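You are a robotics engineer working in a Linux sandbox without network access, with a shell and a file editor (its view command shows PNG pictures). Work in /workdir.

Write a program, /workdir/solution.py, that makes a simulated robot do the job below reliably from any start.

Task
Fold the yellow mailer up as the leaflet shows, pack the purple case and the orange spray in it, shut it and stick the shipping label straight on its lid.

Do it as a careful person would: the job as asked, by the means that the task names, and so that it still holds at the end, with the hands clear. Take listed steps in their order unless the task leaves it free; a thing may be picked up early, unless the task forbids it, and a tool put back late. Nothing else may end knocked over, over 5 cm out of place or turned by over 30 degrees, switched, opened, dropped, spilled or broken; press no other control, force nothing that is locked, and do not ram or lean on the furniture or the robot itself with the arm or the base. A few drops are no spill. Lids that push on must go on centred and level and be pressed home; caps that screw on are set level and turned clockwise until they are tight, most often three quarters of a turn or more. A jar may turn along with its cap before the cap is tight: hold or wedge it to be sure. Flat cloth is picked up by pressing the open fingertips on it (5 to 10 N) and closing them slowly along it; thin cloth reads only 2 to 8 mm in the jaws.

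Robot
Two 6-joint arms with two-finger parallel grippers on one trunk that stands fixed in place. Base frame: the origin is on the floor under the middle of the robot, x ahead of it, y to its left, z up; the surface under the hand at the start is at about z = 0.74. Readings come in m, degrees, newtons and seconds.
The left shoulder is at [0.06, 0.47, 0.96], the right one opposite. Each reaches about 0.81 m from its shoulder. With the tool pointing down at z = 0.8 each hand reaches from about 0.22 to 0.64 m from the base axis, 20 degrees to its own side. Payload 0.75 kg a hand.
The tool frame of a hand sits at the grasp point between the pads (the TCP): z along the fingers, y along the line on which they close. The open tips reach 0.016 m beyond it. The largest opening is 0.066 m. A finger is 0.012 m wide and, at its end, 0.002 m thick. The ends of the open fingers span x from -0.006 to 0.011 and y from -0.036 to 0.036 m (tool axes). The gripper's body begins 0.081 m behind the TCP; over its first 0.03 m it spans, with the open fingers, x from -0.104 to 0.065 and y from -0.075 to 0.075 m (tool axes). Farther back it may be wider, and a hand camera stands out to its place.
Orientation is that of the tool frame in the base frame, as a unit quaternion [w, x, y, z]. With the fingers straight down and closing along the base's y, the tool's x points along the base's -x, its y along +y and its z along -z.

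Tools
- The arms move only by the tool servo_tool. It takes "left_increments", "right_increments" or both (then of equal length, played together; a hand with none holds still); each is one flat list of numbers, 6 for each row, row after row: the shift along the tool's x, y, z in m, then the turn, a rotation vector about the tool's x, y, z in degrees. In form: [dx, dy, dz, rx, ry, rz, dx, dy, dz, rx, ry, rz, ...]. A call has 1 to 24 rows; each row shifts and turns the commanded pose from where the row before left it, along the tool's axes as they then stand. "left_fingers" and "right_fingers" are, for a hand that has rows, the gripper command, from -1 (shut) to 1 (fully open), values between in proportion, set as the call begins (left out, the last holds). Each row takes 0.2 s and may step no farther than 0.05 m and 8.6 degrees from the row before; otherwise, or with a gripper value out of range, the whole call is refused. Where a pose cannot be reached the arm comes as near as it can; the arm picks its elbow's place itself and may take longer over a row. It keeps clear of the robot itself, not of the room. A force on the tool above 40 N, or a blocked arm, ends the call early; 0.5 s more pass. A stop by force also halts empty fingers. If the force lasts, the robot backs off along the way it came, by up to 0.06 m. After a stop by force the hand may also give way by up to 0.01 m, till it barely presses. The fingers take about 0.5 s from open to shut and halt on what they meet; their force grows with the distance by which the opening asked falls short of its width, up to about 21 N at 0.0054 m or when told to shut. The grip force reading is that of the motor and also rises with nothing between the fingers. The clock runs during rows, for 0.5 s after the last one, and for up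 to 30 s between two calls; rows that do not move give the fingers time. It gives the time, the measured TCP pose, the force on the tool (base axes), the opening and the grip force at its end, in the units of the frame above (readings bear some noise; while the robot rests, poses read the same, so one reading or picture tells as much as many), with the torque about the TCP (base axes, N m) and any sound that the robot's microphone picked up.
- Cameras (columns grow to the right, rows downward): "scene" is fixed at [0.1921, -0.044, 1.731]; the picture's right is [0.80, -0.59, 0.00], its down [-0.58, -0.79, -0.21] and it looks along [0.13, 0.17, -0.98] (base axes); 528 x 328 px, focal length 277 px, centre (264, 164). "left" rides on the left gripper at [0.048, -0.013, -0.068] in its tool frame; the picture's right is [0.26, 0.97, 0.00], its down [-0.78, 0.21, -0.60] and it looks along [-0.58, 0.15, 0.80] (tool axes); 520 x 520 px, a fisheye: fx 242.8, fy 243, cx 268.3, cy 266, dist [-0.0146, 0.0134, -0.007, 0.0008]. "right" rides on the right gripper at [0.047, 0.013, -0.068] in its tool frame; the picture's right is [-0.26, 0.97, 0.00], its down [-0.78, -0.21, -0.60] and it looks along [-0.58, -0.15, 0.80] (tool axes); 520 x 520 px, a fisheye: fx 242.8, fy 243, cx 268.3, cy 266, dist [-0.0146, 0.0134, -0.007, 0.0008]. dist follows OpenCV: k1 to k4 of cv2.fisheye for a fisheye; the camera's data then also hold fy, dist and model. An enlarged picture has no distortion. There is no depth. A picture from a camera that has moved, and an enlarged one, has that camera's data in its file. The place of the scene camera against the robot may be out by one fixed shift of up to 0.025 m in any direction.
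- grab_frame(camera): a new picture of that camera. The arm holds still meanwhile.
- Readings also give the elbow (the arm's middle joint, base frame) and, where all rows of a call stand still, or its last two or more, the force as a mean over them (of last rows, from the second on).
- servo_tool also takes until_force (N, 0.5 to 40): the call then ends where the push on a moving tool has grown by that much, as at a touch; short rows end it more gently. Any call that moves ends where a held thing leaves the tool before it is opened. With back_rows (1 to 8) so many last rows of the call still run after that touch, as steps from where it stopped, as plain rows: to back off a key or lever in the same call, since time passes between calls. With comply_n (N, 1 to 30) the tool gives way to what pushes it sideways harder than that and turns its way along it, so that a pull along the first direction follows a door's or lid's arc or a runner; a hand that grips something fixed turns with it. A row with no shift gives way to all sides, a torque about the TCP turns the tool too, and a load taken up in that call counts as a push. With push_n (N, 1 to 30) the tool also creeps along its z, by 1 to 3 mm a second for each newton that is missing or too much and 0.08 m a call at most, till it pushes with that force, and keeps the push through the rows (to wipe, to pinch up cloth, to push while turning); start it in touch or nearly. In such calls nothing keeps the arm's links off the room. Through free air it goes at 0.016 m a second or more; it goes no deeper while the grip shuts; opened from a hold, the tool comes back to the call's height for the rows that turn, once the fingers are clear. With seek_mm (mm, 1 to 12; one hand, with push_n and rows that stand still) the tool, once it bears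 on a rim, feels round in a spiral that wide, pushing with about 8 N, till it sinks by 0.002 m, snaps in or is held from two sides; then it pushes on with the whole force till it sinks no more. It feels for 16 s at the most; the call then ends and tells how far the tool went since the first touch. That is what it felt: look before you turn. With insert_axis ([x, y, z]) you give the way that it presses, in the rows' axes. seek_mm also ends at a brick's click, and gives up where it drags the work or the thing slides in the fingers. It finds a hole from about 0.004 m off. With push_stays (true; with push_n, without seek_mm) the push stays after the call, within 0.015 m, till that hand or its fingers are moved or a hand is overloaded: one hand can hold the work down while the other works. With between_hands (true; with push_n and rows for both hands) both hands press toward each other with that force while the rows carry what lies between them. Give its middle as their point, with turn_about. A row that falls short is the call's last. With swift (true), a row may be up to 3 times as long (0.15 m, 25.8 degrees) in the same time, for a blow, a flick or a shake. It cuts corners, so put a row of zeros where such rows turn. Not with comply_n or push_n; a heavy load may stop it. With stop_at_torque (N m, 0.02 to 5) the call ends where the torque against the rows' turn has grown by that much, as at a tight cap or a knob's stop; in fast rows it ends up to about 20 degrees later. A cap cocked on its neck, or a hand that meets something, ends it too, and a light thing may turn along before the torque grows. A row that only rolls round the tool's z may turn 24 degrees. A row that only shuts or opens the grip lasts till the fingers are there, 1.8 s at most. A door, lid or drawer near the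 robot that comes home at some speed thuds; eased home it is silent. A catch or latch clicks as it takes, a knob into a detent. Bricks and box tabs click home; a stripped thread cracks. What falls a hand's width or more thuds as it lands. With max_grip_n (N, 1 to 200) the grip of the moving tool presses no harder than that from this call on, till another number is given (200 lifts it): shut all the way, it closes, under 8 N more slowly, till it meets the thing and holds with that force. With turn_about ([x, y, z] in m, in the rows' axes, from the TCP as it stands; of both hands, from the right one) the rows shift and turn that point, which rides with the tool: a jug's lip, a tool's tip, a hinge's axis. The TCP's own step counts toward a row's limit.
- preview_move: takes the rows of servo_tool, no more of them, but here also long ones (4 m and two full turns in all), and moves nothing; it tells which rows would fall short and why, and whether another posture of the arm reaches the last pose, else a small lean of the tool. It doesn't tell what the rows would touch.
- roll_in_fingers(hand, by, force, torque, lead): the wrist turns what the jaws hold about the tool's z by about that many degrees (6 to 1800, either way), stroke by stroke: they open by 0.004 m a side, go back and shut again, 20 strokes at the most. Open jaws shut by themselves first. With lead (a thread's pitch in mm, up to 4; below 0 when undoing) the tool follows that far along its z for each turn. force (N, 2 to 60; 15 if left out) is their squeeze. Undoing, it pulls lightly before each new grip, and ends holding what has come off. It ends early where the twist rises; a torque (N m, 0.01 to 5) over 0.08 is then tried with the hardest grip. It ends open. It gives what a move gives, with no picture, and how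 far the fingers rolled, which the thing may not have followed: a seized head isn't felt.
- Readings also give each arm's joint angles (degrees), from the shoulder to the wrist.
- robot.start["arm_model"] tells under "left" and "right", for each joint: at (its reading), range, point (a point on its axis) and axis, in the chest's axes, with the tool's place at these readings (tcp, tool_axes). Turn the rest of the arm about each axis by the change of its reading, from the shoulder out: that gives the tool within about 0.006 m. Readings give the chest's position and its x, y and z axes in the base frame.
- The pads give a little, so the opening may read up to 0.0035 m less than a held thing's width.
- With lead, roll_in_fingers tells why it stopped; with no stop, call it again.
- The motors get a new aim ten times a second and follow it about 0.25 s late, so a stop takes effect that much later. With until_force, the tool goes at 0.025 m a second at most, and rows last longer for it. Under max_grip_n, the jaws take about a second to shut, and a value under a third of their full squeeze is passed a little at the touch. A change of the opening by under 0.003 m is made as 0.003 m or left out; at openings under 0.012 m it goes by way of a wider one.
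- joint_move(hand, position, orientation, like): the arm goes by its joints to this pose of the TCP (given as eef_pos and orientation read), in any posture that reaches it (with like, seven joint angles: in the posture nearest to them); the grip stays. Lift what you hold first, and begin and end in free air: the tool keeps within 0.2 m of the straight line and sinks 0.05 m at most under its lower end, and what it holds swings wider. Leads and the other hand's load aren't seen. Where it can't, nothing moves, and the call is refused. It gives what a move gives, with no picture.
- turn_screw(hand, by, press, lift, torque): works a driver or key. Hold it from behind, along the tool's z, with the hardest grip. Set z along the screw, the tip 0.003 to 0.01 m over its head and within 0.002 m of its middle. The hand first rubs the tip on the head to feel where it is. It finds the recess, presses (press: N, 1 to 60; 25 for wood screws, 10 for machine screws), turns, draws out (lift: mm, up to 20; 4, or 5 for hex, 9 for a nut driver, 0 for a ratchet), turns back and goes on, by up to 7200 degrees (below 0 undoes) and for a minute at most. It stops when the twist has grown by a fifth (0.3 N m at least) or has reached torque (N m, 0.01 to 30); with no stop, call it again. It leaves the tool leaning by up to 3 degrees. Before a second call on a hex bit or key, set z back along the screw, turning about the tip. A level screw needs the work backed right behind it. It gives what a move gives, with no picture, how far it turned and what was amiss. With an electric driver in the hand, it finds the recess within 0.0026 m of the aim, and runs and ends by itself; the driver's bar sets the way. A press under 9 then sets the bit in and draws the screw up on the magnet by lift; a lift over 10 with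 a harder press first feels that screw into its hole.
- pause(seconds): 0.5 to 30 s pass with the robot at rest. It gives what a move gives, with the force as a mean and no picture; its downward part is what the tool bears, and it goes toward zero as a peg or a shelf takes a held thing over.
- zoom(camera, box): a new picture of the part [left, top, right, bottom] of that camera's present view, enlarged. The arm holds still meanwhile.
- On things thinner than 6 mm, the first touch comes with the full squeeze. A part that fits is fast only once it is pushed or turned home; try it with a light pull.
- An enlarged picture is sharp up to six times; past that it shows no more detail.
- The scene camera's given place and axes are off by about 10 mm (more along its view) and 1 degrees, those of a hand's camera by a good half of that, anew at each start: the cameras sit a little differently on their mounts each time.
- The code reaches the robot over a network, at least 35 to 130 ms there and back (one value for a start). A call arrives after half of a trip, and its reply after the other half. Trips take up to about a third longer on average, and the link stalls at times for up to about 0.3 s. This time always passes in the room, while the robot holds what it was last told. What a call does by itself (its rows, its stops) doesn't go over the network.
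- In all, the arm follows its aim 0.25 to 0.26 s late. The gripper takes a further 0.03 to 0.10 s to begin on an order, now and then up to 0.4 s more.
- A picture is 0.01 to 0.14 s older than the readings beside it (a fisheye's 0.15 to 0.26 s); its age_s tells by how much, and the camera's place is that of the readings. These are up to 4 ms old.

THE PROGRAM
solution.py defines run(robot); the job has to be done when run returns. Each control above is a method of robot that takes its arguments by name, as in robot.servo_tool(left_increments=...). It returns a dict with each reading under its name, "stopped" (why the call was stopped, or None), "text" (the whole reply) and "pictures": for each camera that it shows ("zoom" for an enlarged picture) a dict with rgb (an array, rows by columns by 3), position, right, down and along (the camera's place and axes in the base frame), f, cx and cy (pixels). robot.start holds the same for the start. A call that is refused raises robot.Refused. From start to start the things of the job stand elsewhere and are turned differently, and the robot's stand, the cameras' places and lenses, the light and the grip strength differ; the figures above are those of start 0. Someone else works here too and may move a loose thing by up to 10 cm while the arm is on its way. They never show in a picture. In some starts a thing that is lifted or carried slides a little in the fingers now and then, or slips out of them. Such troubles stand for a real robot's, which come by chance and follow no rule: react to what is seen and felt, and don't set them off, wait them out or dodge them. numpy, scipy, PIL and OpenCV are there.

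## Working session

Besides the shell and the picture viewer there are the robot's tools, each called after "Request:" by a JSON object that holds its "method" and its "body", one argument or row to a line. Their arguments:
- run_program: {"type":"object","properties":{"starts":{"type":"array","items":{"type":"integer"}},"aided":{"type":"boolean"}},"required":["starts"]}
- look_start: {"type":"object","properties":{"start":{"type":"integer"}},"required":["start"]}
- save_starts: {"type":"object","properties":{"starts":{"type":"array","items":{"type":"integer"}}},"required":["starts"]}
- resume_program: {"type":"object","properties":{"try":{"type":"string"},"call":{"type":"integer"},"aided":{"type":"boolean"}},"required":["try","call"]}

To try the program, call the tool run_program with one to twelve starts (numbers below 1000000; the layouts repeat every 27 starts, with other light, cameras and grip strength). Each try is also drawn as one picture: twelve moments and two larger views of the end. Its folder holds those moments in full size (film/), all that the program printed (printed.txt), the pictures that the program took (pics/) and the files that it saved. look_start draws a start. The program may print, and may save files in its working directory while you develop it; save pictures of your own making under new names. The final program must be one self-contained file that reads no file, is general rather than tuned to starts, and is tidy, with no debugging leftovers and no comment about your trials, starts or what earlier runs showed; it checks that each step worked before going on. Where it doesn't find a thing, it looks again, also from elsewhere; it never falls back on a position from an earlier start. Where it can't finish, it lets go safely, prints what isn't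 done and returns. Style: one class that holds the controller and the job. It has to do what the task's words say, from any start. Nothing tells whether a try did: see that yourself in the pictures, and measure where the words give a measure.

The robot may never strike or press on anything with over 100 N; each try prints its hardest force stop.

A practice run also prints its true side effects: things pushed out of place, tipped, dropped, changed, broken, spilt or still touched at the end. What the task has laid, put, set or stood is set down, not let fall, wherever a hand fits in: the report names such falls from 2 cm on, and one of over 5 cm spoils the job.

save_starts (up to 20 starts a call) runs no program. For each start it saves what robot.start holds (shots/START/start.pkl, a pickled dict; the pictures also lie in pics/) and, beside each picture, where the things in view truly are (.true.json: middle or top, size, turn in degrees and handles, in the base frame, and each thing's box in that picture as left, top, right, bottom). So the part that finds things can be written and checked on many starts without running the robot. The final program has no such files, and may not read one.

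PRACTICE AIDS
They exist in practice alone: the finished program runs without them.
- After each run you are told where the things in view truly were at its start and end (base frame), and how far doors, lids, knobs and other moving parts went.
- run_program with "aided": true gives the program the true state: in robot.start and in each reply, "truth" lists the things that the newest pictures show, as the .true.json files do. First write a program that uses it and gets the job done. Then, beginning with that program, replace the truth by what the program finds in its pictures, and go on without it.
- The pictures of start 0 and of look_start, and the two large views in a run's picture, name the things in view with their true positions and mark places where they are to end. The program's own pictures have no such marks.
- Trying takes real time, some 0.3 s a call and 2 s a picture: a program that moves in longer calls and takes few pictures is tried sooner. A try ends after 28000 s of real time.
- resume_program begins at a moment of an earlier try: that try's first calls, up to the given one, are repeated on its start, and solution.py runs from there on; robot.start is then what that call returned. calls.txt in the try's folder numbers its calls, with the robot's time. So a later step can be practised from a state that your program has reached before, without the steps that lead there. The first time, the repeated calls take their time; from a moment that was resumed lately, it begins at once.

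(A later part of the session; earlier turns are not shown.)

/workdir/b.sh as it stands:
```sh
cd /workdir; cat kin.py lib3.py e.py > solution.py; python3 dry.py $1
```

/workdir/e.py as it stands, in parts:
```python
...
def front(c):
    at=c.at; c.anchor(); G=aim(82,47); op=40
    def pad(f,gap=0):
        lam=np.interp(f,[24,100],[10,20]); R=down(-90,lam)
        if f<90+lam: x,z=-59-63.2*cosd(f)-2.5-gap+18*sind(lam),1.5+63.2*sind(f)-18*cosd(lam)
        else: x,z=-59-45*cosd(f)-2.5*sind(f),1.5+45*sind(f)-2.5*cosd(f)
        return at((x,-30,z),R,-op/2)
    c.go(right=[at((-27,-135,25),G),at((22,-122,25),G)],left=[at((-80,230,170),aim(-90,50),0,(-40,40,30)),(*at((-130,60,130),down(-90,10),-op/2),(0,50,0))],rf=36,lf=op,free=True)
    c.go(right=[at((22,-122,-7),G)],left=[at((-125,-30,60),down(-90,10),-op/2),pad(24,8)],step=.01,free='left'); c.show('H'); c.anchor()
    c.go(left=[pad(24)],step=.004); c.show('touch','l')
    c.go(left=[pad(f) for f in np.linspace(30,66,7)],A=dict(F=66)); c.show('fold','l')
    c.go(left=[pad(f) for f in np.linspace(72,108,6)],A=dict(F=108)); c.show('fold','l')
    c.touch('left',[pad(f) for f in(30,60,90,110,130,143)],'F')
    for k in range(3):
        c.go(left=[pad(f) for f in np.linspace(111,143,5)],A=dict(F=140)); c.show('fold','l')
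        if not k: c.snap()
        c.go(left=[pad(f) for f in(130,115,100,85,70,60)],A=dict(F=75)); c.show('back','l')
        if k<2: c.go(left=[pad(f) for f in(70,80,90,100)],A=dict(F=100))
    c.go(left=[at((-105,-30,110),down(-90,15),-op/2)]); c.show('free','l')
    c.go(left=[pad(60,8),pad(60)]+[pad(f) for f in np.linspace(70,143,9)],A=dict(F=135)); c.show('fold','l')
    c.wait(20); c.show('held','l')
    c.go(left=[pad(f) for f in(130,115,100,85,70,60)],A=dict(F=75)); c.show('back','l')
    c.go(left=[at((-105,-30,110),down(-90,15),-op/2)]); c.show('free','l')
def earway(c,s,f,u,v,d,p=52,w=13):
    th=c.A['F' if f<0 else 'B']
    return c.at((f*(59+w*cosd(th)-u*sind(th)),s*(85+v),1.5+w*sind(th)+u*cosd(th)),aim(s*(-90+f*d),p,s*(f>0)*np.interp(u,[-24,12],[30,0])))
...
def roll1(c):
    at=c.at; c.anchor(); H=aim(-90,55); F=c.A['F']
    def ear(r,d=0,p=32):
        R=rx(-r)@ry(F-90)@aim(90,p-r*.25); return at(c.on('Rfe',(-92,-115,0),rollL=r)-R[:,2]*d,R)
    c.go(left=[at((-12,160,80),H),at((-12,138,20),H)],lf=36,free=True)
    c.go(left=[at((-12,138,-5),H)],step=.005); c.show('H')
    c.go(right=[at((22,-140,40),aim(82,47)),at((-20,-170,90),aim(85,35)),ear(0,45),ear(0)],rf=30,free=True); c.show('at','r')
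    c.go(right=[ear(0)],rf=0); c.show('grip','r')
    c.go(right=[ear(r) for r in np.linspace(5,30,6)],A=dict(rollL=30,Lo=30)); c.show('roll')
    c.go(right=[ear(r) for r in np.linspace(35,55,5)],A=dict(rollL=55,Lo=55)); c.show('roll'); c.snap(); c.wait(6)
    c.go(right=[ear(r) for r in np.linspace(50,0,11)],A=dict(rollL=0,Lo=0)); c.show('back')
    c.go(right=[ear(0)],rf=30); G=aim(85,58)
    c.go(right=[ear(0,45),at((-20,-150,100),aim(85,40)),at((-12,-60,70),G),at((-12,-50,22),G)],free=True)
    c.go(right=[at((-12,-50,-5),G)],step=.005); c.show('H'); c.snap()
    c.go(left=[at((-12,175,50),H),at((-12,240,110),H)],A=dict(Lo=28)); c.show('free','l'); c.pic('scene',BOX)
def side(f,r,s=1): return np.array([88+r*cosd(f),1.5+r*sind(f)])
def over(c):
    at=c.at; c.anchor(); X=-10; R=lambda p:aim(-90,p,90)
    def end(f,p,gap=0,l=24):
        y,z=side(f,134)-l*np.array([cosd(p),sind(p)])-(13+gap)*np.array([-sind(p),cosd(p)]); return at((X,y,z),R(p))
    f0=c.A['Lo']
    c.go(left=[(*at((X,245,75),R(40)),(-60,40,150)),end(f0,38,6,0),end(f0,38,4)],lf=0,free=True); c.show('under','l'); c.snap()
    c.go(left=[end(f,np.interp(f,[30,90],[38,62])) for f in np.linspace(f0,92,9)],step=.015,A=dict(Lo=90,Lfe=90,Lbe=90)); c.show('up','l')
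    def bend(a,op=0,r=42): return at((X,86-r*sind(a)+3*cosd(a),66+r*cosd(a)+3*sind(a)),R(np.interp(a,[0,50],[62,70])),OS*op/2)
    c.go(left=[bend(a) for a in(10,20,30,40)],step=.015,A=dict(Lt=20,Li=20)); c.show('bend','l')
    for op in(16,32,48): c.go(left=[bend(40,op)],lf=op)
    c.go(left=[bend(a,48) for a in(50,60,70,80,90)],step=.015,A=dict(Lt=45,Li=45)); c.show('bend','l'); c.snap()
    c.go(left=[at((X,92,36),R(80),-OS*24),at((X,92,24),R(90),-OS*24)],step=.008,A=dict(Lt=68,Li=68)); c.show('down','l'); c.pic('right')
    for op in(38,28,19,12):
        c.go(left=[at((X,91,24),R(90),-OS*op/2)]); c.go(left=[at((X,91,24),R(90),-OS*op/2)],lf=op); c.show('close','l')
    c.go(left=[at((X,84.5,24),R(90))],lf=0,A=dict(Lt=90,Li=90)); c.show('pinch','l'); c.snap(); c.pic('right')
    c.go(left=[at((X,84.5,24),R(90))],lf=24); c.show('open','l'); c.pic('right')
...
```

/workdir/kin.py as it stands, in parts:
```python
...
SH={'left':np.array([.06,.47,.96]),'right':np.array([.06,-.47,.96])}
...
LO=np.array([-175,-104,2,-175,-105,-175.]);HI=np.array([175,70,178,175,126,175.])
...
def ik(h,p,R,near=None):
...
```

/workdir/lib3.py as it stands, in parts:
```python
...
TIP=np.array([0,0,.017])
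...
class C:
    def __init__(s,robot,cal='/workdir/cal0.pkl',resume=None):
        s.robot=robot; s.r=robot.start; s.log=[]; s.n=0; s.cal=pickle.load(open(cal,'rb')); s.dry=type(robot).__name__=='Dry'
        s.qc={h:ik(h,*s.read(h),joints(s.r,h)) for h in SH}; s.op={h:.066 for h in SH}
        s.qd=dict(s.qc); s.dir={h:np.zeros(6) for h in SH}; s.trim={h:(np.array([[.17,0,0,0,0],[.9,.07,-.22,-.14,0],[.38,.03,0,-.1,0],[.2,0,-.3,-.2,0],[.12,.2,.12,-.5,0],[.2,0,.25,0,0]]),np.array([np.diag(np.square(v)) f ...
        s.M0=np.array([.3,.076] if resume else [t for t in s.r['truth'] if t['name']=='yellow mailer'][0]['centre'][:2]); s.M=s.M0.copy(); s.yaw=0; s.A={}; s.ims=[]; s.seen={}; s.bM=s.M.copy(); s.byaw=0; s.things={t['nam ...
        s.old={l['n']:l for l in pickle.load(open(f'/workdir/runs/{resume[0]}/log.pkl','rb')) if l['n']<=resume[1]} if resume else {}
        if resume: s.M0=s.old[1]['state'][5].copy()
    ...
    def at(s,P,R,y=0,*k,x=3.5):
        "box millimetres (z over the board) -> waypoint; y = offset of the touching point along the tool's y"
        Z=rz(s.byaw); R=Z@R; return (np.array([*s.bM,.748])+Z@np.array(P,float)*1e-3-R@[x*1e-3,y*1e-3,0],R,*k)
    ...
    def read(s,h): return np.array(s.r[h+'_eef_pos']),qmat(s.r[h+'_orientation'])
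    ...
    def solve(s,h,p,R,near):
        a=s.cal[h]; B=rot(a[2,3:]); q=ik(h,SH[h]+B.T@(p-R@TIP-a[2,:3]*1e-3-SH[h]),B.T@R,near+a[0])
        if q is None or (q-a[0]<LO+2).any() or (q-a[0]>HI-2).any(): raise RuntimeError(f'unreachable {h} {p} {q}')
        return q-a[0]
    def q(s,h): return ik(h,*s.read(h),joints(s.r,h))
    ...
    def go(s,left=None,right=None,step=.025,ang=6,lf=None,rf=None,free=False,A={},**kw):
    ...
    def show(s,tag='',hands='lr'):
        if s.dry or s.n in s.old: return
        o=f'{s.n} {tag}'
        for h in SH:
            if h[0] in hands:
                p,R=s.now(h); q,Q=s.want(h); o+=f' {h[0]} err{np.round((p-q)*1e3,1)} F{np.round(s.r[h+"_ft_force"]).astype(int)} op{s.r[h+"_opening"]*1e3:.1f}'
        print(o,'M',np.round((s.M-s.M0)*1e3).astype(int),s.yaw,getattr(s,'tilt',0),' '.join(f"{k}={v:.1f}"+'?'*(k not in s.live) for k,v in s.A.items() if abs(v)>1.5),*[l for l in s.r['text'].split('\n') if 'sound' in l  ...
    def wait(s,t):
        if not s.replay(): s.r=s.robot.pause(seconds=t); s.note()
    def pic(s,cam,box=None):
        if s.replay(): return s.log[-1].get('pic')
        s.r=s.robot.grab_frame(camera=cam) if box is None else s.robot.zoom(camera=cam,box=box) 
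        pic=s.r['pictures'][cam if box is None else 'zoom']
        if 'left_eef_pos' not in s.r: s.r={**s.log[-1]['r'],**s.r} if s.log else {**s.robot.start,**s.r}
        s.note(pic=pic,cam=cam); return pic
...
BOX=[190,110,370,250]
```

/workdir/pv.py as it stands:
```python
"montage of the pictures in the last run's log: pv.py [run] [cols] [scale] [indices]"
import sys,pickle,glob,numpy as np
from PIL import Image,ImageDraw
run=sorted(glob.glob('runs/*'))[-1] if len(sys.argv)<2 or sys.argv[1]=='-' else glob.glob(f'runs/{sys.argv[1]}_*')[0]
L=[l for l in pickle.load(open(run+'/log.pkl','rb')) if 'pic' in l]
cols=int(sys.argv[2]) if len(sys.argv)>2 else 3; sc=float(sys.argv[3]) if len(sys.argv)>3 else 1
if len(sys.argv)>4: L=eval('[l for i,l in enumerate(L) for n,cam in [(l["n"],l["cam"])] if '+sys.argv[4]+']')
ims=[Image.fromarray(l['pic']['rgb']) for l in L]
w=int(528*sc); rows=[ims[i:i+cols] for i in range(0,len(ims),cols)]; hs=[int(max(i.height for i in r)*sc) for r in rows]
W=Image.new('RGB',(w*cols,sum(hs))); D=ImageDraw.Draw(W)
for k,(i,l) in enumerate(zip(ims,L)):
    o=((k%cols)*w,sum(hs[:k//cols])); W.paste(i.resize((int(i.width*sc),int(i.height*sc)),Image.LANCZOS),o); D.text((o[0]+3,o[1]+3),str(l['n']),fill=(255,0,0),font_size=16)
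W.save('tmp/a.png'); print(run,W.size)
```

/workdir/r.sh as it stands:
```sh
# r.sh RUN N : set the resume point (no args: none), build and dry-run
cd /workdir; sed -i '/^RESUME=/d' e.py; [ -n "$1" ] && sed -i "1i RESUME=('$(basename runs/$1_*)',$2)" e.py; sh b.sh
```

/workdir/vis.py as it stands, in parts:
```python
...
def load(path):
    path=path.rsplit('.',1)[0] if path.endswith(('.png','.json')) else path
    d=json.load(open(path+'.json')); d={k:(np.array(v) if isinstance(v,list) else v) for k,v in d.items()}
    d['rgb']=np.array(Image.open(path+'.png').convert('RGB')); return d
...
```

```bash
cd /workdir && python3 - <<'E'
s=open('lib3.py').read()
s=s.replace("""        if q is None or (q-a[0]<LO+2)""","""        if q is not None and s.slack: q=ik(h,SH[h]+B.T@(p-R@TIP-a[2,:3]*1e-3-SH[h]),B.T@R); q[5]=a[0][5]+np.clip((q[5]-a[0][5]-s.slack+180)%360-180+s.slack,-170,170)
        if q is None or (q-a[0]<LO+2)""")
s=s.replace("s.robot=robot; s.r=robot.start;","s.slack=0; s.robot=robot; s.r=robot.start;")
open('lib3.py','w').write(s)
s=open('e.py').read()
s=s.replace("    f0=c.A['Lo']\n","    f0=c.A['Lo']; c.slack=150\n")
open('e.py','w').write(s)
E
sh r.sh 035 61 | tail -n +14
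```

```text
73 J {'l': [-2, 9, 126, -49, 53, 118]} | 
75 J {'l': [0, 29, 127, -77, 55, 170]} | 
76 J {'l': [-30, 15, 113, -40, 41, 170]} | l.f/Li=-1
78 J {'l': [-36, 19, 107, -28, 43, 160]} | 
79 J {'l': [-35, 18, 109, -29, 42, 162]} | 
80 J {'l': [-34, 18, 110, -29, 42, 163]} | 
81 J {'l': [-33, 18, 111, -30, 41, 165]} | 
82 J {'l': [-36, 23, 109, -29, 38, 163]} | l.f/Lo=-0 l.f/Lt=3 l.f/Lfe=3
83 J {'l': [-43, 33, 97, -3, 49, 136]} | l.rail/r mount=-9
85 J {'l': [-43, 32, 98, -3, 49, 136]} | 
86 J {'l': [-43, 32, 98, -3, 49, 136]} | l.f/Lfe=4 l.f/Lo=1
87 J {'l': [-42, 32, 99, -3, 49, 137]} | 
88 J {'l': [-42, 32, 99, -3, 49, 137]} | l.f/Lfe=4 l.f/Lo=1
89 J {'l': [-42, 31, 100, -3, 48, 137]} | 
90 J {'l': [-42, 31, 100, -3, 48, 137]} | l.f/Lfe=4 l.f/Lo=1
91 J {'l': [-41, 31, 100, -3, 48, 137]} | 
92 J {'l': [-41, 31, 100, -3, 48, 137]} | l.f/Lfe=4 l.f/Lt=6 l.f/Lo=2
93 J {'l': [-42, 31, 100, -3, 48, 137]} | l.f/Lfe=-1 l.f/Lo=-1 l.f/Lt=-0
95 J {'l': [-42, 31, 100, -3, 48, 137]} | 
```

```bash
cd /workdir && sed -i 's/G=aim(85,58)/G=aim(85,59)/; s/at((-12,-60,70),G),at((-12,-50,22),G)/at((-4,-64,70),G),at((-4,-60,22),G)/; s/at((-12,-50,-5),G)/at((-4,-60,-5),G)/; s/24),R(90)/24),R(84)/g; s/36),R(80)/36),R(78)/' e.py && sh r.sh 035 61 | tail -n +12 | grep -v '| $'
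```

```text
72 J {'r': [50, 50, 77, 35, 34, -59]} | r.f/board=-8 r.f/floor=-1 r.f/table=0 r.rail/Rfe=4
76 J {'l': [-30, 15, 113, -40, 41, 170]} | l.f/Li=-1
82 J {'l': [-36, 23, 109, -29, 38, 163]} | l.f/Lo=-0 l.f/Lt=3 l.f/Lfe=3
83 J {'l': [-41, 30, 101, -9, 44, 142]} | l.rail/r mount=4
86 J {'l': [-41, 30, 102, -9, 43, 143]} | l.f/Lfe=4 l.f/Lo=1
88 J {'l': [-40, 30, 103, -9, 43, 143]} | l.f/Lfe=5 l.f/Lo=2
90 J {'l': [-40, 29, 104, -9, 43, 144]} | l.f/Lfe=4 l.f/Lo=1
91 J {'l': [-39, 29, 104, -9, 42, 144]} | l.f/Lt=5
92 J {'l': [-39, 29, 104, -9, 42, 144]} | l.f/Lfe=4 l.f/Lt=1 l.f/Lo=1
93 J {'l': [-39, 29, 104, -9, 42, 144]} | l.f/Lfe=-1 l.f/Lo=-1 l.f/Lt=-1
```

View /workdir/tmp/a.png

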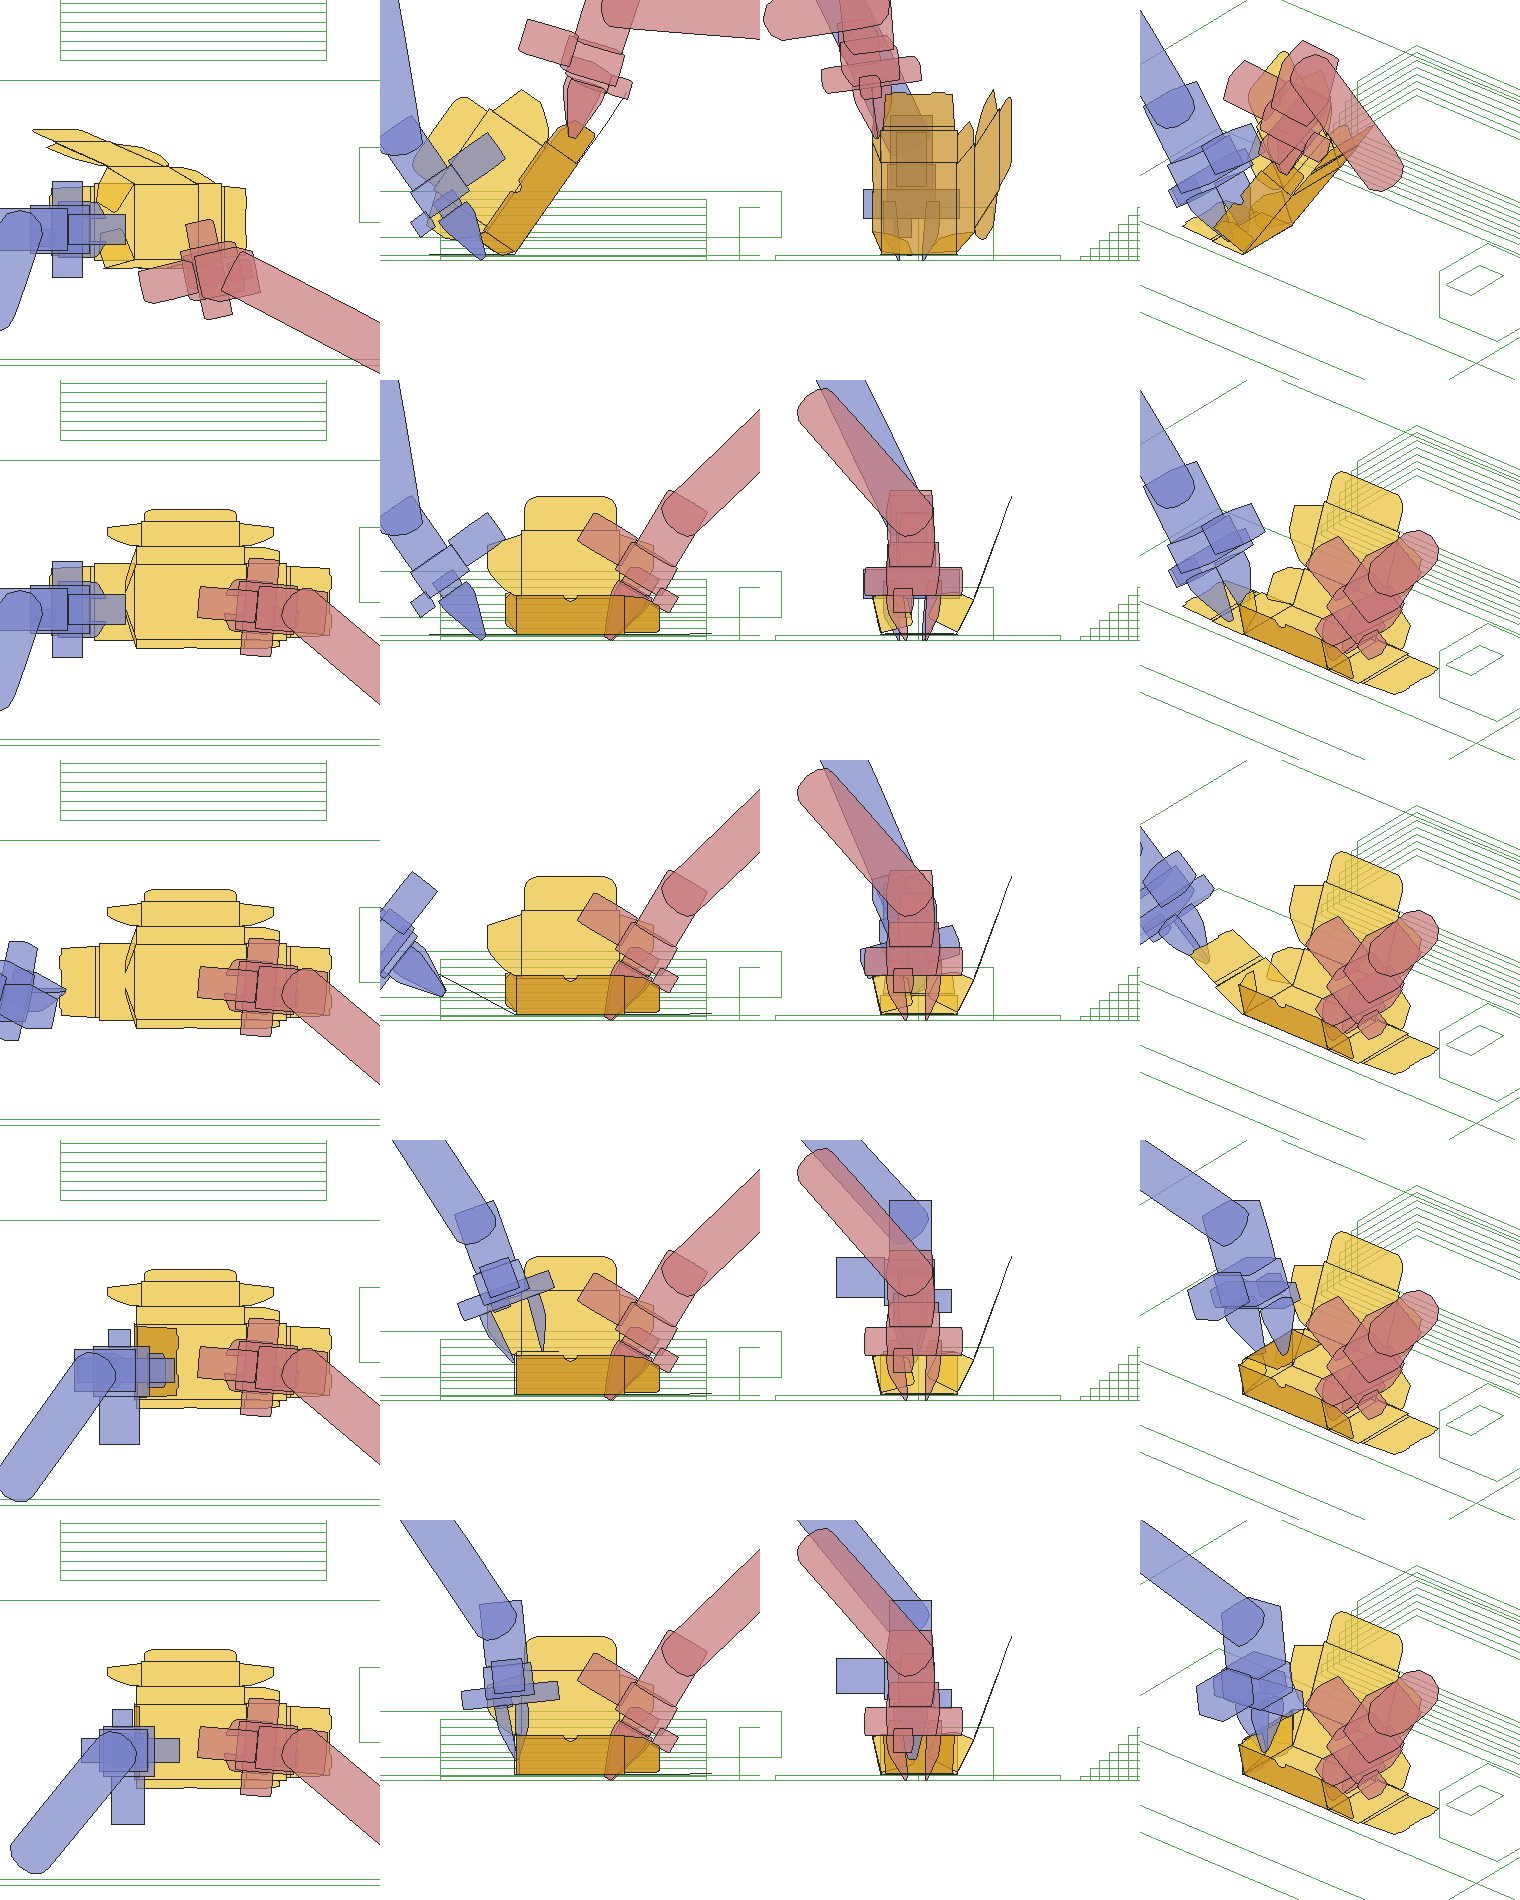

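```bash
cd /workdir && sed -i 's/(-12,138,/(-12,141,/g; s/np.linspace(35,55,5)\],A=dict(rollL=55,Lo=55)/np.linspace(35,52,5)],A=dict(rollL=52,Lo=52)/; s/np.linspace(50,0,11)/np.linspace(47,0,11)/' e.py && sh r.sh 035 61 | tail -n +4 | grep -v '| $' | head -6
```

```text
62 J {'l': [-19, 26, 123, -68, 36, 126]} | r.f/board=-11 r.f/table=-3 r.f/Ro=-1 r.f/Rt=0 r.f/Ri=4
63 J {'l': [-19, 30, 123, -73, 34, 132]} | l.f/Lo=-1 l.f/board=-8 l.f/Lt=-1 l.f/table=-0 l.f/Li=1
65 J {'r': [47, 36, 117, 130, 41, -170]} | r.f/Rfe=-1
67 J {'r': [62, 41, 51, 6, 71, -40]} dqr=12 | l.f/Lfe=2 r.cam/Ri=5
72 J {'r': [50, 50, 77, 35, 34, -59]} | r.f/board=-8 r.f/floor=-1 r.f/table=0 r.rail/Rfe=4
76 J {'l': [-30, 15, 113, -40, 41, 170]} | l.f/Li=-1
```

Request:
{"method": "resume_program", "body": {
  "try": "035_start0",
  "call": 61,
  "aided": true
}}

```text
start 0: the program ran to its end; ended at 216 s after 14 calls; force stops 1, the hardest at 45 N; side effects: order board is still touched; order box is still touched; picture: runs/037_start0/film.png
truly, at the start (base frame, m): yellow mailer middle [0.3, 0.076, 0.749], turned -90.0 degrees; purple case middle [0.306, 0.376, 0.759], turned -174.0 degrees; yellow mailer inside top [0.304, 0.076, 0.751], turned -90.0 degrees; orange spray middle [0.539, 0.348, 0.765], turned -96.0 degrees; shipping label middle [0.41, -0.236, 0.823], turned -90.0 degrees; yellow mailer right back ear middle [0.389, -0.035, 0.749], turned to 0.0 degrees (shut 90.0, open 0.0); yellow mailer right outer wall middle [0.3, -0.044, 0.749], turned to 0.0 degrees (shut 90.0, open 0.0); yellow mailer right wall top middle [0.3, -0.079, 0.749], turned to -0.0 degrees (shut 90.0, open 0.0); yellow mailer right inner wall middle [0.3, -0.113, 0.749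], turned to -0.0 degrees (shut 90.0, open 0.0); yellow mailer back wall middle [0.391, 0.076, 0.749], turned to -0.0 degrees (shut 90.0, open 0.0); packing board middle [0.392, 0.076, 0.744], turned -90.0 degrees; yellow mailer right lid wing middle [0.48, -0.024, 0.749], turned to 0.0 degrees (shut 90.0, open 0.0); yellow mailer right front ear middle [0.211, -0.035, 0.749], turned to -0.0 degrees (shut 90.0, open 0.0); yellow mailer lid middle [0.479, 0.076, 0.749], turned to 0.0 degrees (shut 90.0, open 0.0); yellow mailer front wall middle [0.21, 0.076, 0.749], turned to 0.0 degrees (shut 90.0, open 0.0); label feeder middle [0.453, -0.236, 0.785], turned -90.0 degrees
truly, at the end (base frame, m): yellow mailer middle [0.397, 0.088, 0.749], turned -92.0 degrees; purple case middle [0.306, 0.376, 0.759], turned -174.0 degrees; yellow mailer inside top [0.401, 0.088, 0.751], turned -92.0 degrees; orange spray middle [0.54, 0.349, 0.765], turned -96.0 degrees; shipping label middle [0.41, -0.236, 0.823], turned -90.0 degrees; yellow mailer left inner wall middle [0.403, 0.275, 0.77], turned to 0.0 degrees (shut 90.0, open 0.0); packing board middle [0.392, 0.076, 0.744], turned -90.0 degrees; yellow mailer right outer wall middle [0.393, -0.032, 0.75], turned to 0.0 degrees (shut 90.0, open 0.0); yellow mailer left wall top middle [0.402, 0.242, 0.763], turned to 0.9 degrees (shut 90.0, open 0.0); yellow mailer right front ear middle [0.327, -0.021, 0.779], turned to 0.5 degrees (shut 90.0, open 0.0); yellow mailer front wall middle [0.33, 0.09, 0.78], turned to 76.6 degrees (shut 90.0, open 0.0); yellow mailer right back ear middle [0.466, -0.025, 0.776], turned to -0.8 degrees (shut 90.0, open 0.0); yellow mailer right wall top middle [0.391, -0.066, 0.75], turned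 to 0.7 degrees (shut 90.0, open 0.0); yellow mailer back wall middle [0.47, 0.086, 0.778], turned to 63.1 degrees (shut 90.0, open 0.0); yellow mailer left outer wall middle [0.4, 0.208, 0.756], turned to 11.4 degrees (shut 90.0, open 0.0); yellow mailer right inner wall middle [0.39, -0.101, 0.75], turned to -0.0 degrees (shut 90.0, open 0.0)
truly, parts that move: yellow mailer right back ear turns from 90 (shut) to 0 (open) degrees: 0 at the start, -0.8 to 0 on the way, -0.8 at the end; yellow mailer right outer wall turns from 90 (shut) to 0 (open) degrees: 0 at the start, 0 to 0 on the way, 0 at the end; yellow mailer right wall top turns from 90 (shut) to 0 (open) degrees: -0 at the start, -0 to 0.7 on the way, 0.7 at the end; yellow mailer right inner wall turns from 90 (shut) to 0 (open) degrees: -0 at the start, -0 to -0 on the way, -0 at the end; yellow mailer back wall turns from 90 (shut) to 0 (open) degrees: -0 at the start, -0 to 63.3 on the way, 63.1 at the end; yellow mailer right lid wing turns from 90 (shut) to 0 (open) degrees: 0 at the start, -0.1 to 0 on the way, -0.1 at the end; yellow mailer right front ear turns from 90 (shut) to 0 (open) degrees: -0 at the start, -1 to 0.5 on the way, 0.5 at the end; yellow mailer lid turns from 90 (shut) to 0 (open) degrees: 0 at the start, 0 to 6.5 on the way, 6.5 at the end
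63 H l err[ 3.3 -4.1 11.6] F[-10   8  21] op36.3 r err[ 6.6  5.2 12.2] F[1 0 9] op36.0 M [94 15] 0.0 0 Lbe=70.7 lid=6.6? B=63.2 F=76.7 Lfe=71.9
64 at r err[-0.5 -1.4 -0.6] F[-5 -7  6] op30.0 M [94 14] 0.0 0 Lbe=70.7 lid=6.6? B=63.2 F=76.4 Lfe=71.8
65 grip r err[ 2.3 -0.9 -0.9] F[ -6 -12   9] op2.0 M [95 14] 0.0 0 Lbe=70.7 lid=6.6? B=63.2 F=76.5 Lfe=71.8
66 roll l err[ 5.  -5.7 11.6] F[-8  6 20] op36.3 r err[ 0.6 -1.2 -1.1] F[ -7 -12   0] op2.0 M [94 25] -1.0 30 Lbe=70.4 lid=6.6? B=59.9 Lo=29.4 F=76.2 Lfe=71.5
67 roll l err[ 5.3 -5.8 11.7] F[-7  5 20] op36.3 r err[ 1.7 -2.2 -0.8] F[-10 -19  -4] op2.0 M [95 46] -1.0 51 Lbe=70.1 lid=6.6? B=63.3 Lo=51.0 F=76.2 Lfe=79.9
69 back l err[ 6.5 -6.3 11.5] F[-5  5 20] op36.6 r err[ 1.8 -1.5  2.3] F[ 2 -1  5] op2.0 M [95 13] -1.0 1 Lbe=70.1 lid=6.6? B=63.2 F=76.4 Lfe=71.3
72 H l err[ 7.  -6.6 11.8] F[-3  3 18] op36.6 r err[1.8 5.1 9.2] F[-1 -3  8] op30.4 M [95 13] -1.0 0 Lbe=70.1 lid=6.6? B=63.3 F=76.6 Lfe=71.3
73 free l err[-1.1 -1.2  2.6] F[-1  0 -8] op36.0 M [95 13] -1.0 0 Lbe=70.1? lid=6.5 B=63.3 F=76.6 Lfe=71.3?
75 STOP l err[20.8  0.5 35.7] F[7 0 0] op0.0 r err[2.3 5.5 9.1] F[-1 -1  1] op30.4 M [97 12] -2.0 0 Lbe=70.1? lid=6.5? B=63.1 Lo=11.4 F=76.6 Lfe=71.3?
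STOP stopped in row 18 (left hand): the force on the tool passed its limit at 45 N (the readings are from after the stop); the commanded pose is now the measured one
ERR stop
```

```bash
cd /workdir && python3 - <<'E'
s=open('e.py').read()
s=s.replace("""    c.go(right=[ear(r) for r in np.linspace(47,0,11)],A=dict(rollL=0,Lo=0)); c.show('back')
""","""    c.go(right=[ear(r) for r in np.linspace(47,30,4)],A=dict(rollL=30,Lo=30)); c.show('back')
    c.go(left=[at((-12,175,50),H),at((-12,250,100),H)]); c.show('free','l')
    c.go(right=[ear(r) for r in np.linspace(25,0,6)],A=dict(rollL=0,Lo=26)); c.show('back')
""")
s=s.replace("""    c.go(left=[at((-12,175,50),H),at((-12,240,110),H)],A=dict(Lo=28)); c.show('free','l'); c.pic('scene',BOX)
""","")
s=s.replace("    f0=c.A['Lo']; c.slack=150\n","    f0=c.A['Lo']; c.slack=150\n    if f0<20: raise RuntimeError('low')\n")
s=s.replace("end(f0,38,6,0),end(f0,38,4)]","end(f0,38,2,-4),end(f0,38,2,14)]").replace("np.interp(f,[30,90],[38,62])) for f in np.linspace(f0,92,9)","np.interp(f,[30,90],[38,62]),0,np.interp(f,[25,45],[14,24])) for f in np.linspace(f0,92,9)")
open('e.py','w').write(s)
E
sh r.sh 037 68 | tail -n +4 | grep -v '| $' | head -8
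```

```text
69 J {'r': [55, 25, 95, 32, 32, -66]} dqr=14 | l.f/board=-8 l.f/table=-0 l.f/Lbe=1 l.f/Lo=-1 l.f/Lt=-0 l.f/Li=-1 l.rail/Li=-1 l.body/Li=-1 l.cam/Li=-1 l.f/Lfe=-1 r.f/Rfe=1
74 J {'r': [50, 50, 77, 35, 34, -59]} | r.f/board=-8 r.f/floor=-1 r.f/Ro=-1 r.f/table=0
75 J {'l': [7, 30, 126, -70, 58, 170]} | l.f/Li=6
76 J {'l': [-25, 14, 116, -40, 43, 170]} | l.f/Li=-1
82 J {'l': [-31, 21, 113, -30, 38, 169]} | l.f/Lo=-0 l.f/Lt=3 l.f/Lfe=3
86 J {'l': [-37, 28, 107, -10, 42, 148]} | l.f/Lfe=4 l.f/Lo=1
88 J {'l': [-36, 27, 108, -10, 41, 149]} | l.f/Lfe=4 l.f/Lo=1
90 J {'l': [-36, 27, 108, -10, 41, 149]} | l.f/Lfe=4 l.f/Lo=1
```

Request:
{"method": "resume_program", "body": {
  "try": "037_start0",
  "call": 68,
  "aided": true
}}

```text
start 0: the program ran to its end; ended at 246 s after 28 calls; force stops 0; side effects: order box is still touched; order box left side is still touched; order box left inner is still touched; picture: runs/038_start0/film.png
truly, at the start (base frame, m): yellow mailer middle [0.3, 0.076, 0.749], turned -90.0 degrees; purple case middle [0.306, 0.376, 0.759], turned -174.0 degrees; yellow mailer inside top [0.304, 0.076, 0.751], turned -90.0 degrees; orange spray middle [0.539, 0.348, 0.765], turned -96.0 degrees; shipping label middle [0.41, -0.236, 0.823], turned -90.0 degrees; yellow mailer right back ear middle [0.389, -0.035, 0.749], turned to 0.0 degrees (shut 90.0, open 0.0); yellow mailer right outer wall middle [0.3, -0.044, 0.749], turned to 0.0 degrees (shut 90.0, open 0.0); yellow mailer right wall top middle [0.3, -0.079, 0.749], turned to -0.0 degrees (shut 90.0, open 0.0); yellow mailer right inner wall middle [0.3, -0.113, 0.749], turned to -0.0 degrees (shut 90.0, open 0.0); yellow mailer back wall middle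 [0.391, 0.076, 0.749], turned to -0.0 degrees (shut 90.0, open 0.0); packing board middle [0.392, 0.076, 0.744], turned -90.0 degrees; yellow mailer right lid wing middle [0.48, -0.024, 0.749], turned to 0.0 degrees (shut 90.0, open 0.0); yellow mailer right front ear middle [0.211, -0.035, 0.749], turned to -0.0 degrees (shut 90.0, open 0.0); yellow mailer lid middle [0.479, 0.076, 0.749], turned to 0.0 degrees (shut 90.0, open 0.0); yellow mailer front wall middle [0.21, 0.076, 0.749], turned to 0.0 degrees (shut 90.0, open 0.0); label feeder middle [0.453, -0.236, 0.785], turned -90.0 degrees
truly, at the end (base frame, m): yellow mailer middle [0.395, 0.092, 0.749], turned -93.0 degrees; purple case middle [0.307, 0.376, 0.759], turned -174.0 degrees; yellow mailer inside top [0.399, 0.092, 0.751], turned -93.0 degrees; orange spray middle [0.54, 0.349, 0.765], turned -96.0 degrees; shipping label middle [0.411, -0.236, 0.823], turned -90.0 degrees; yellow mailer left inner wall middle [0.398, 0.153, 0.803], turned to 106.9 degrees (shut 90.0, open 0.0); yellow mailer left outer wall middle [0.399, 0.181, 0.781], turned to 89.5 degrees (shut 90.0, open 0.0); yellow mailer left front ear middle [0.352, 0.18, 0.787], turned to 89.3 degrees (shut 90.0, open 0.0); packing board middle [0.393, 0.076, 0.744], turned -90.0 degrees; yellow mailer left back ear middle [0.447, 0.175, 0.788], turned to 89.3 degrees (shut 90.0, open 0.0); yellow mailer right outer wall middle [0.389, -0.027, 0.75], turned to 0.2 degrees (shut 90.0, open 0.0); yellow mailer right front ear middle [0.319, -0.015, 0.777], turned to 1.2 degrees (shut 90.0, open 0.0); yellow mailer right back ear middle [0.461, -0.022, 0.777], turned to -0.8 degrees (shut 90.0, open 0.0); yellow mailer front wall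 middle [0.324, 0.096, 0.778], turned to 67.1 degrees (shut 90.0, open 0.0); yellow mailer right wall top middle [0.387, -0.062, 0.75], turned to 0.6 degrees (shut 90.0, open 0.0); yellow mailer back wall middle [0.467, 0.089, 0.778], turned to 64.5 degrees (shut 90.0, open 0.0)
truly, parts that move: yellow mailer right back ear turns from 90 (shut) to 0 (open) degrees: 0 at the start, -0.8 to 0 on the way, -0.8 at the end; yellow mailer right outer wall turns from 90 (shut) to 0 (open) degrees: 0 at the start, 0 to 0.2 on the way, 0.2 at the end; yellow mailer right wall top turns from 90 (shut) to 0 (open) degrees: -0 at the start, -0 to 0.7 on the way, 0.6 at the end; yellow mailer right inner wall turns from 90 (shut) to 0 (open) degrees: -0 at the start, -0 to -0 on the way, -0 at the end; yellow mailer back wall turns from 90 (shut) to 0 (open) degrees: -0 at the start, -0 to 64.5 on the way, 64.5 at the end; yellow mailer right lid wing turns from 90 (shut) to 0 (open) degrees: 0 at the start, -0.1 to 0 on the way, -0.1 at the end; yellow mailer right front ear turns from 90 (shut) to 0 (open) degrees: -0 at the start, -1 to 3.1 on the way, 1.2 at the end; yellow mailer lid turns from 90 (shut) to 0 (open) degrees: 0 at the start, 0 to 6.3 on the way, 6.3 at the end
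69 back l err[ 6.3 -6.2 11.7] F[-5  4 18] op36.6 r err[1.3 4.4 6.8] F[ 7 12 -2] op2.0 M [95 27] -1.0 32 Lbe=70.1 lid=6.6? B=58.9 Lo=32.3 F=75.7 Lfe=71.3
70 free l err[-1.2 -2.7  2.1] F[-2  0 -8] op36.0 M [95 26] -1.0 32 Lbe=70.1 lid=6.6? B=59.3 Lo=32.0 F=75.9 Lfe=71.3
71 back l err[-0.7 -1.7  3.1] F[ 1 -1 -7] op36.0 r err[-2.2  3.   1.9] F[2 3 4] op2.0 M [93 16] -3.0 1 Lbe=70.1? lid=6.6? B=62.7 Lo=25.9 F=76.6 Rfe=3.1 Lfe=71.3
74 H l err[ 0.4 -1.6  4.3] F[ 1 -1 -5] op36.0 r err[1.2 4.9 9.1] F[-10 -13  12] op30.4 M [94 16] -3.0 0 Lbe=70.1? lid=6.3 B=62.9 Lo=25.9? F=76.8 Lfe=71.3?
75 under l err[-1.4 -2.   1.4] F[-4  1  5] op0.0 M [94 16] -3.0 0 Lbe=70.1? lid=6.3? B=62.9 Lo=25.7 F=76.8 Lfe=71.3
77 up l err[ 1.4  0.9 -0.7] F[-9  6  2] op0.0 M [94 16] -3.0 0 Lbe=88.6 lid=6.3? B=62.1 Lo=88.3 Li=6.5 F=72.9 Lfe=88.9
78 bend l err[ 2.7  0.7 -0. ] F[-10   8   2] op0.0 M [94 16] -3.0 0 Lbe=102.9 lid=6.3? B=62.1 Lo=96.1 Li=12.7 F=72.9 Lfe=110.1
82 bend l err[ 3.6 -0.9  3.9] F[-1  3  8] op47.9 M [94 16] -3.0 0 Lbe=109.0 lid=6.3? B=61.9 Lo=96.4 Li=28.2 F=70.8 Lfe=112.1
83 down l err[ 9.2 -9.9 28.5] F[-17  16  31] op47.5 M [94 16] -3.0 0 Lbe=109.6 lid=6.3? B=62.4 Lo=99.0 Li=71.4 F=68.9 Lfe=121.3
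86 close l err[ 9.6 -9.5 26.3] F[ 1 -4 17] op42.9 M [94 16] -3.0 0 Lbe=104.0 lid=6.3? B=64.0 Lo=96.3 Li=91.8 F=67.2 Lfe=105.9
88 close l err[ 9.9 -8.9 25.1] F[-1 -1 18] op37.0 M [94 16] -3.0 0 Lbe=97.5 lid=6.3? B=64.5 Lo=93.5 Li=108.7 F=67.0 Lfe=98.2
90 close l err[ 9.8 -9.3 25.3] F[ 3 -4 18] op34.7 M [95 16] -3.0 0 Lbe=89.4 lid=6.3? B=64.4 Lo=89.6 Li=108.2 F=66.9 Lfe=89.4
92 close l err[  9.6 -12.6  25.6] F[ 5 -8 17] op34.7 M [95 16] -3.0 0 Lbe=89.3 lid=6.3? B=64.4 Lo=89.5 Li=107.2 F=67.0 Lfe=89.3
93 pinch l err[  9.7 -12.   26.2] F[-2 -2 21] op34.7 M [95 16] -3.0 0 Lbe=89.3 lid=6.3? B=64.5 Lo=89.5 Li=107.1 F=67.0 Lfe=89.3
95 open l err[  9.8 -11.9  26.1] F[-3 -2 22] op34.3 M [95 16] -3.0 0 Lbe=89.3 lid=6.3? B=64.5 Lo=89.5 Li=107.0 F=67.1 Lfe=89.3
```

```bash
cd /workdir && python3 pv.py - 3 1; python3 - <<'E'
import pickle
L=pickle.load(open('runs/038_start0/log.pkl','rb'))
for l in L:
    if l['n']>=76: print(l['n'],[(t['name'][14:],t['now'],t['centre']) for t in l['r'].get('truth',[]) if 'left' in t['name'] and 'wall' in t['name']])
E
```

```text
runs/038_start0 (1584, 520)
76 [('left inner wall', 7.0, [0.399, 0.208, 0.846]), ('left outer wall', 68.9, [0.399, 0.192, 0.779])]
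77 [('left inner wall', 6.5, [0.398, 0.175, 0.85]), ('left outer wall', 88.3, [0.398, 0.181, 0.781])]
78 [('left inner wall', 12.7, [0.397, 0.154, 0.844]), ('left outer wall', 96.1, [0.398, 0.177, 0.781])]
79 [('left inner wall', 11.3, [0.397, 0.154, 0.844]), ('left outer wall', 95.9, [0.398, 0.177, 0.781])]
80 [('left inner wall', 10.9, [0.397, 0.155, 0.845]), ('left outer wall', 95.6, [0.398, 0.177, 0.781])]
81 [('left inner wall', 10.6, [0.397, 0.155, 0.845]), ('left outer wall', 95.6, [0.398, 0.177, 0.781])]
82 [('left inner wall', 28.2, [0.396, 0.137, 0.819]), ('left outer wall', 96.4, [0.398, 0.177, 0.781])]
83 [('left inner wall', 71.4, [0.396, 0.137, 0.808]), ('left outer wall', 99.0, [0.398, 0.175, 0.781])]
84 [('left inner wall', 72.5, [0.396, 0.137, 0.808]), ('left outer wall', 99.1, [0.398, 0.175, 0.781])]
85 [('left inner wall', 74.2, [0.396, 0.137, 0.808]), ('left outer wall', 99.3, [0.398, 0.175, 0.781])]
86 [('left inner wall', 91.8, [0.397, 0.143, 0.806]), ('left outer wall', 96.3, [0.398, 0.177, 0.781])]
87 [('left inner wall', 94.7, [0.397, 0.144, 0.805]), ('left outer wall', 95.7, [0.399, 0.177, 0.781])]
88 [('left inner wall', 108.7, [0.397, 0.149, 0.803]), ('left outer wall', 93.5, [0.399, 0.179, 0.781])]
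89 [('left inner wall', 109.3, [0.397, 0.152, 0.803]), ('left outer wall', 90.5, [0.399, 0.18, 0.781])]
90 [('left inner wall', 108.2, [0.397, 0.153, 0.803]), ('left outer wall', 89.6, [0.399, 0.181, 0.781])]
91 [('left inner wall', 107.5, [0.398, 0.153, 0.803]), ('left outer wall', 89.5, [0.399, 0.181, 0.781])]
92 [('left inner wall', 107.2, [0.398, 0.153, 0.803]), ('left outer wall', 89.5, [0.399, 0.181, 0.781])]
93 [('left inner wall', 107.1, [0.398, 0.153, 0.803]), ('left outer wall', 89.5, [0.399, 0.181, 0.781])]
94 [('left inner wall', 107.1, [0.398, 0.153, 0.803]), ('left outer wall', 89.5, [0.399, 0.181, 0.781])]
95 [('left inner wall', 107.0, [0.398, 0.153, 0.803]), ('left outer wall', 89.5, [0.399, 0.181, 0.781])]
96 [('left inner wall', 106.9, [0.398, 0.153, 0.803]), ('left outer wall', 89.5, [0.399, 0.181, 0.781])]
```

View /workdir/tmp/a.png

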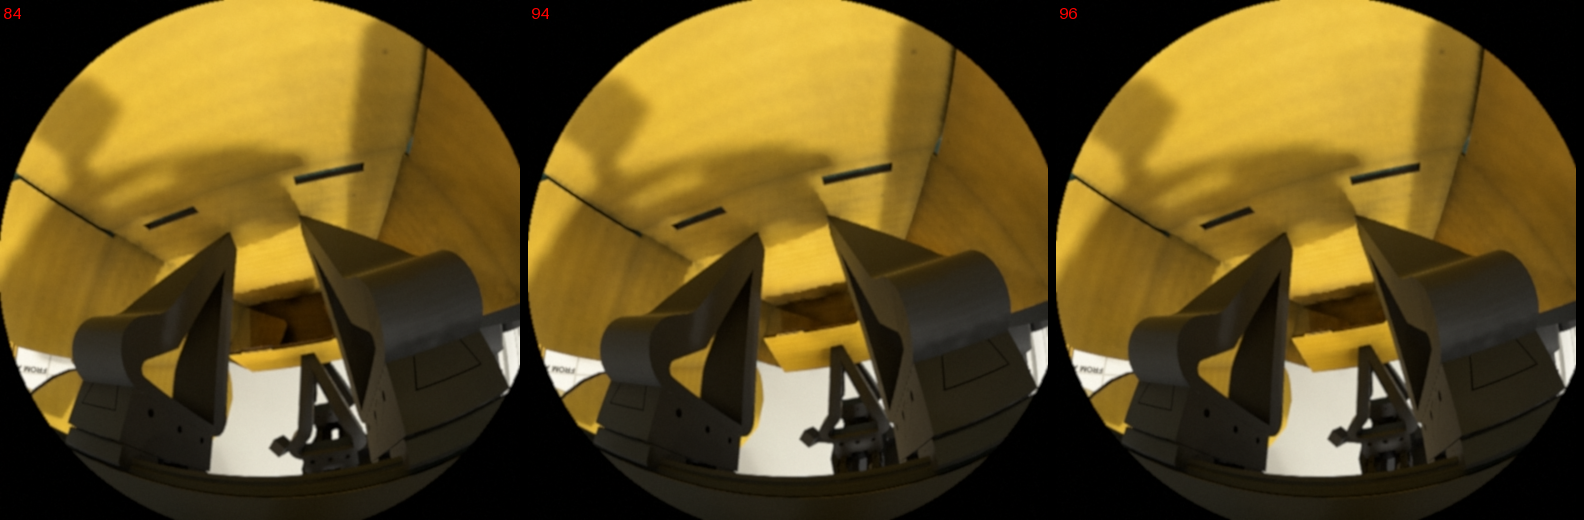

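```bash
cd /workdir
cp e.py tmp/e038.py; python3 - <<'E'
s=open('e.py').read()
s=s.replace("""    c.wait(20); c.show('held','l')
""","""    c.wait(20); c.show('held','l')
    for f in(150,158,166,174): c.go(left=[pad(f)],step=.004,A=dict(F=f)); c.show('more','l')
    c.wait(8); c.show('held','l'); c.pic('right')
    c.go(left=[pad(f) for f in(160,145,130,115,100,85,80)],A=dict(F=90)); c.show('back','l'); c.wait(10); c.show('rest','l'); raise RuntimeError('end')
""")
open('e.py','w').write(s)
E
sh r.sh 035 49 | tail -n +2
```

```text
50 J {'l': [-58, 39, 86, 22, 47, 15]} | l.f/F=2 r.f/board=-11 r.f/table=-3 r.f/Rfe=-1 r.f/Ro=-1 r.f/Rt=0 r.f/Ri=4 l.mount/r mount=-1
51 J {'l': [-58, 40, 86, 22, 46, 15]} | l.mount/r mount=-5
52 J {'l': [-57, 41, 85, 22, 46, 15]} | 
53 J {'l': [-57, 42, 85, 22, 45, 15]} | l.mount/r mount=-8 l.f/floor=5
56 J {'l': [-62, 34, 91, 18, 49, 13]} | 
ERR end
```

```bash
cd /workdir && sed -i 's/return at((x,-30,z),R,-op\/2)/return at((x,np.interp(f,[143,150],[-30,-15]),z),R,-op\/2)/' e.py && sh r.sh 035 49 | tail -n +2
```

```text
50 J {'l': [-57, 37, 90, 22, 45, 15]} | l.f/F=1 r.f/board=-11 r.f/table=-3 r.f/Rfe=-1 r.f/Ro=-1 r.f/Rt=0 r.f/Ri=4 l.mount/r mount=1
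51 J {'l': [-57, 38, 90, 22, 44, 15]} | l.mount/r mount=-2
52 J {'l': [-56, 39, 89, 23, 44, 15]} | l.mount/r mount=-5
53 J {'l': [-56, 40, 89, 23, 43, 14]} | l.f/floor=5
56 J {'l': [-62, 34, 91, 18, 49, 13]} | 
ERR end
```

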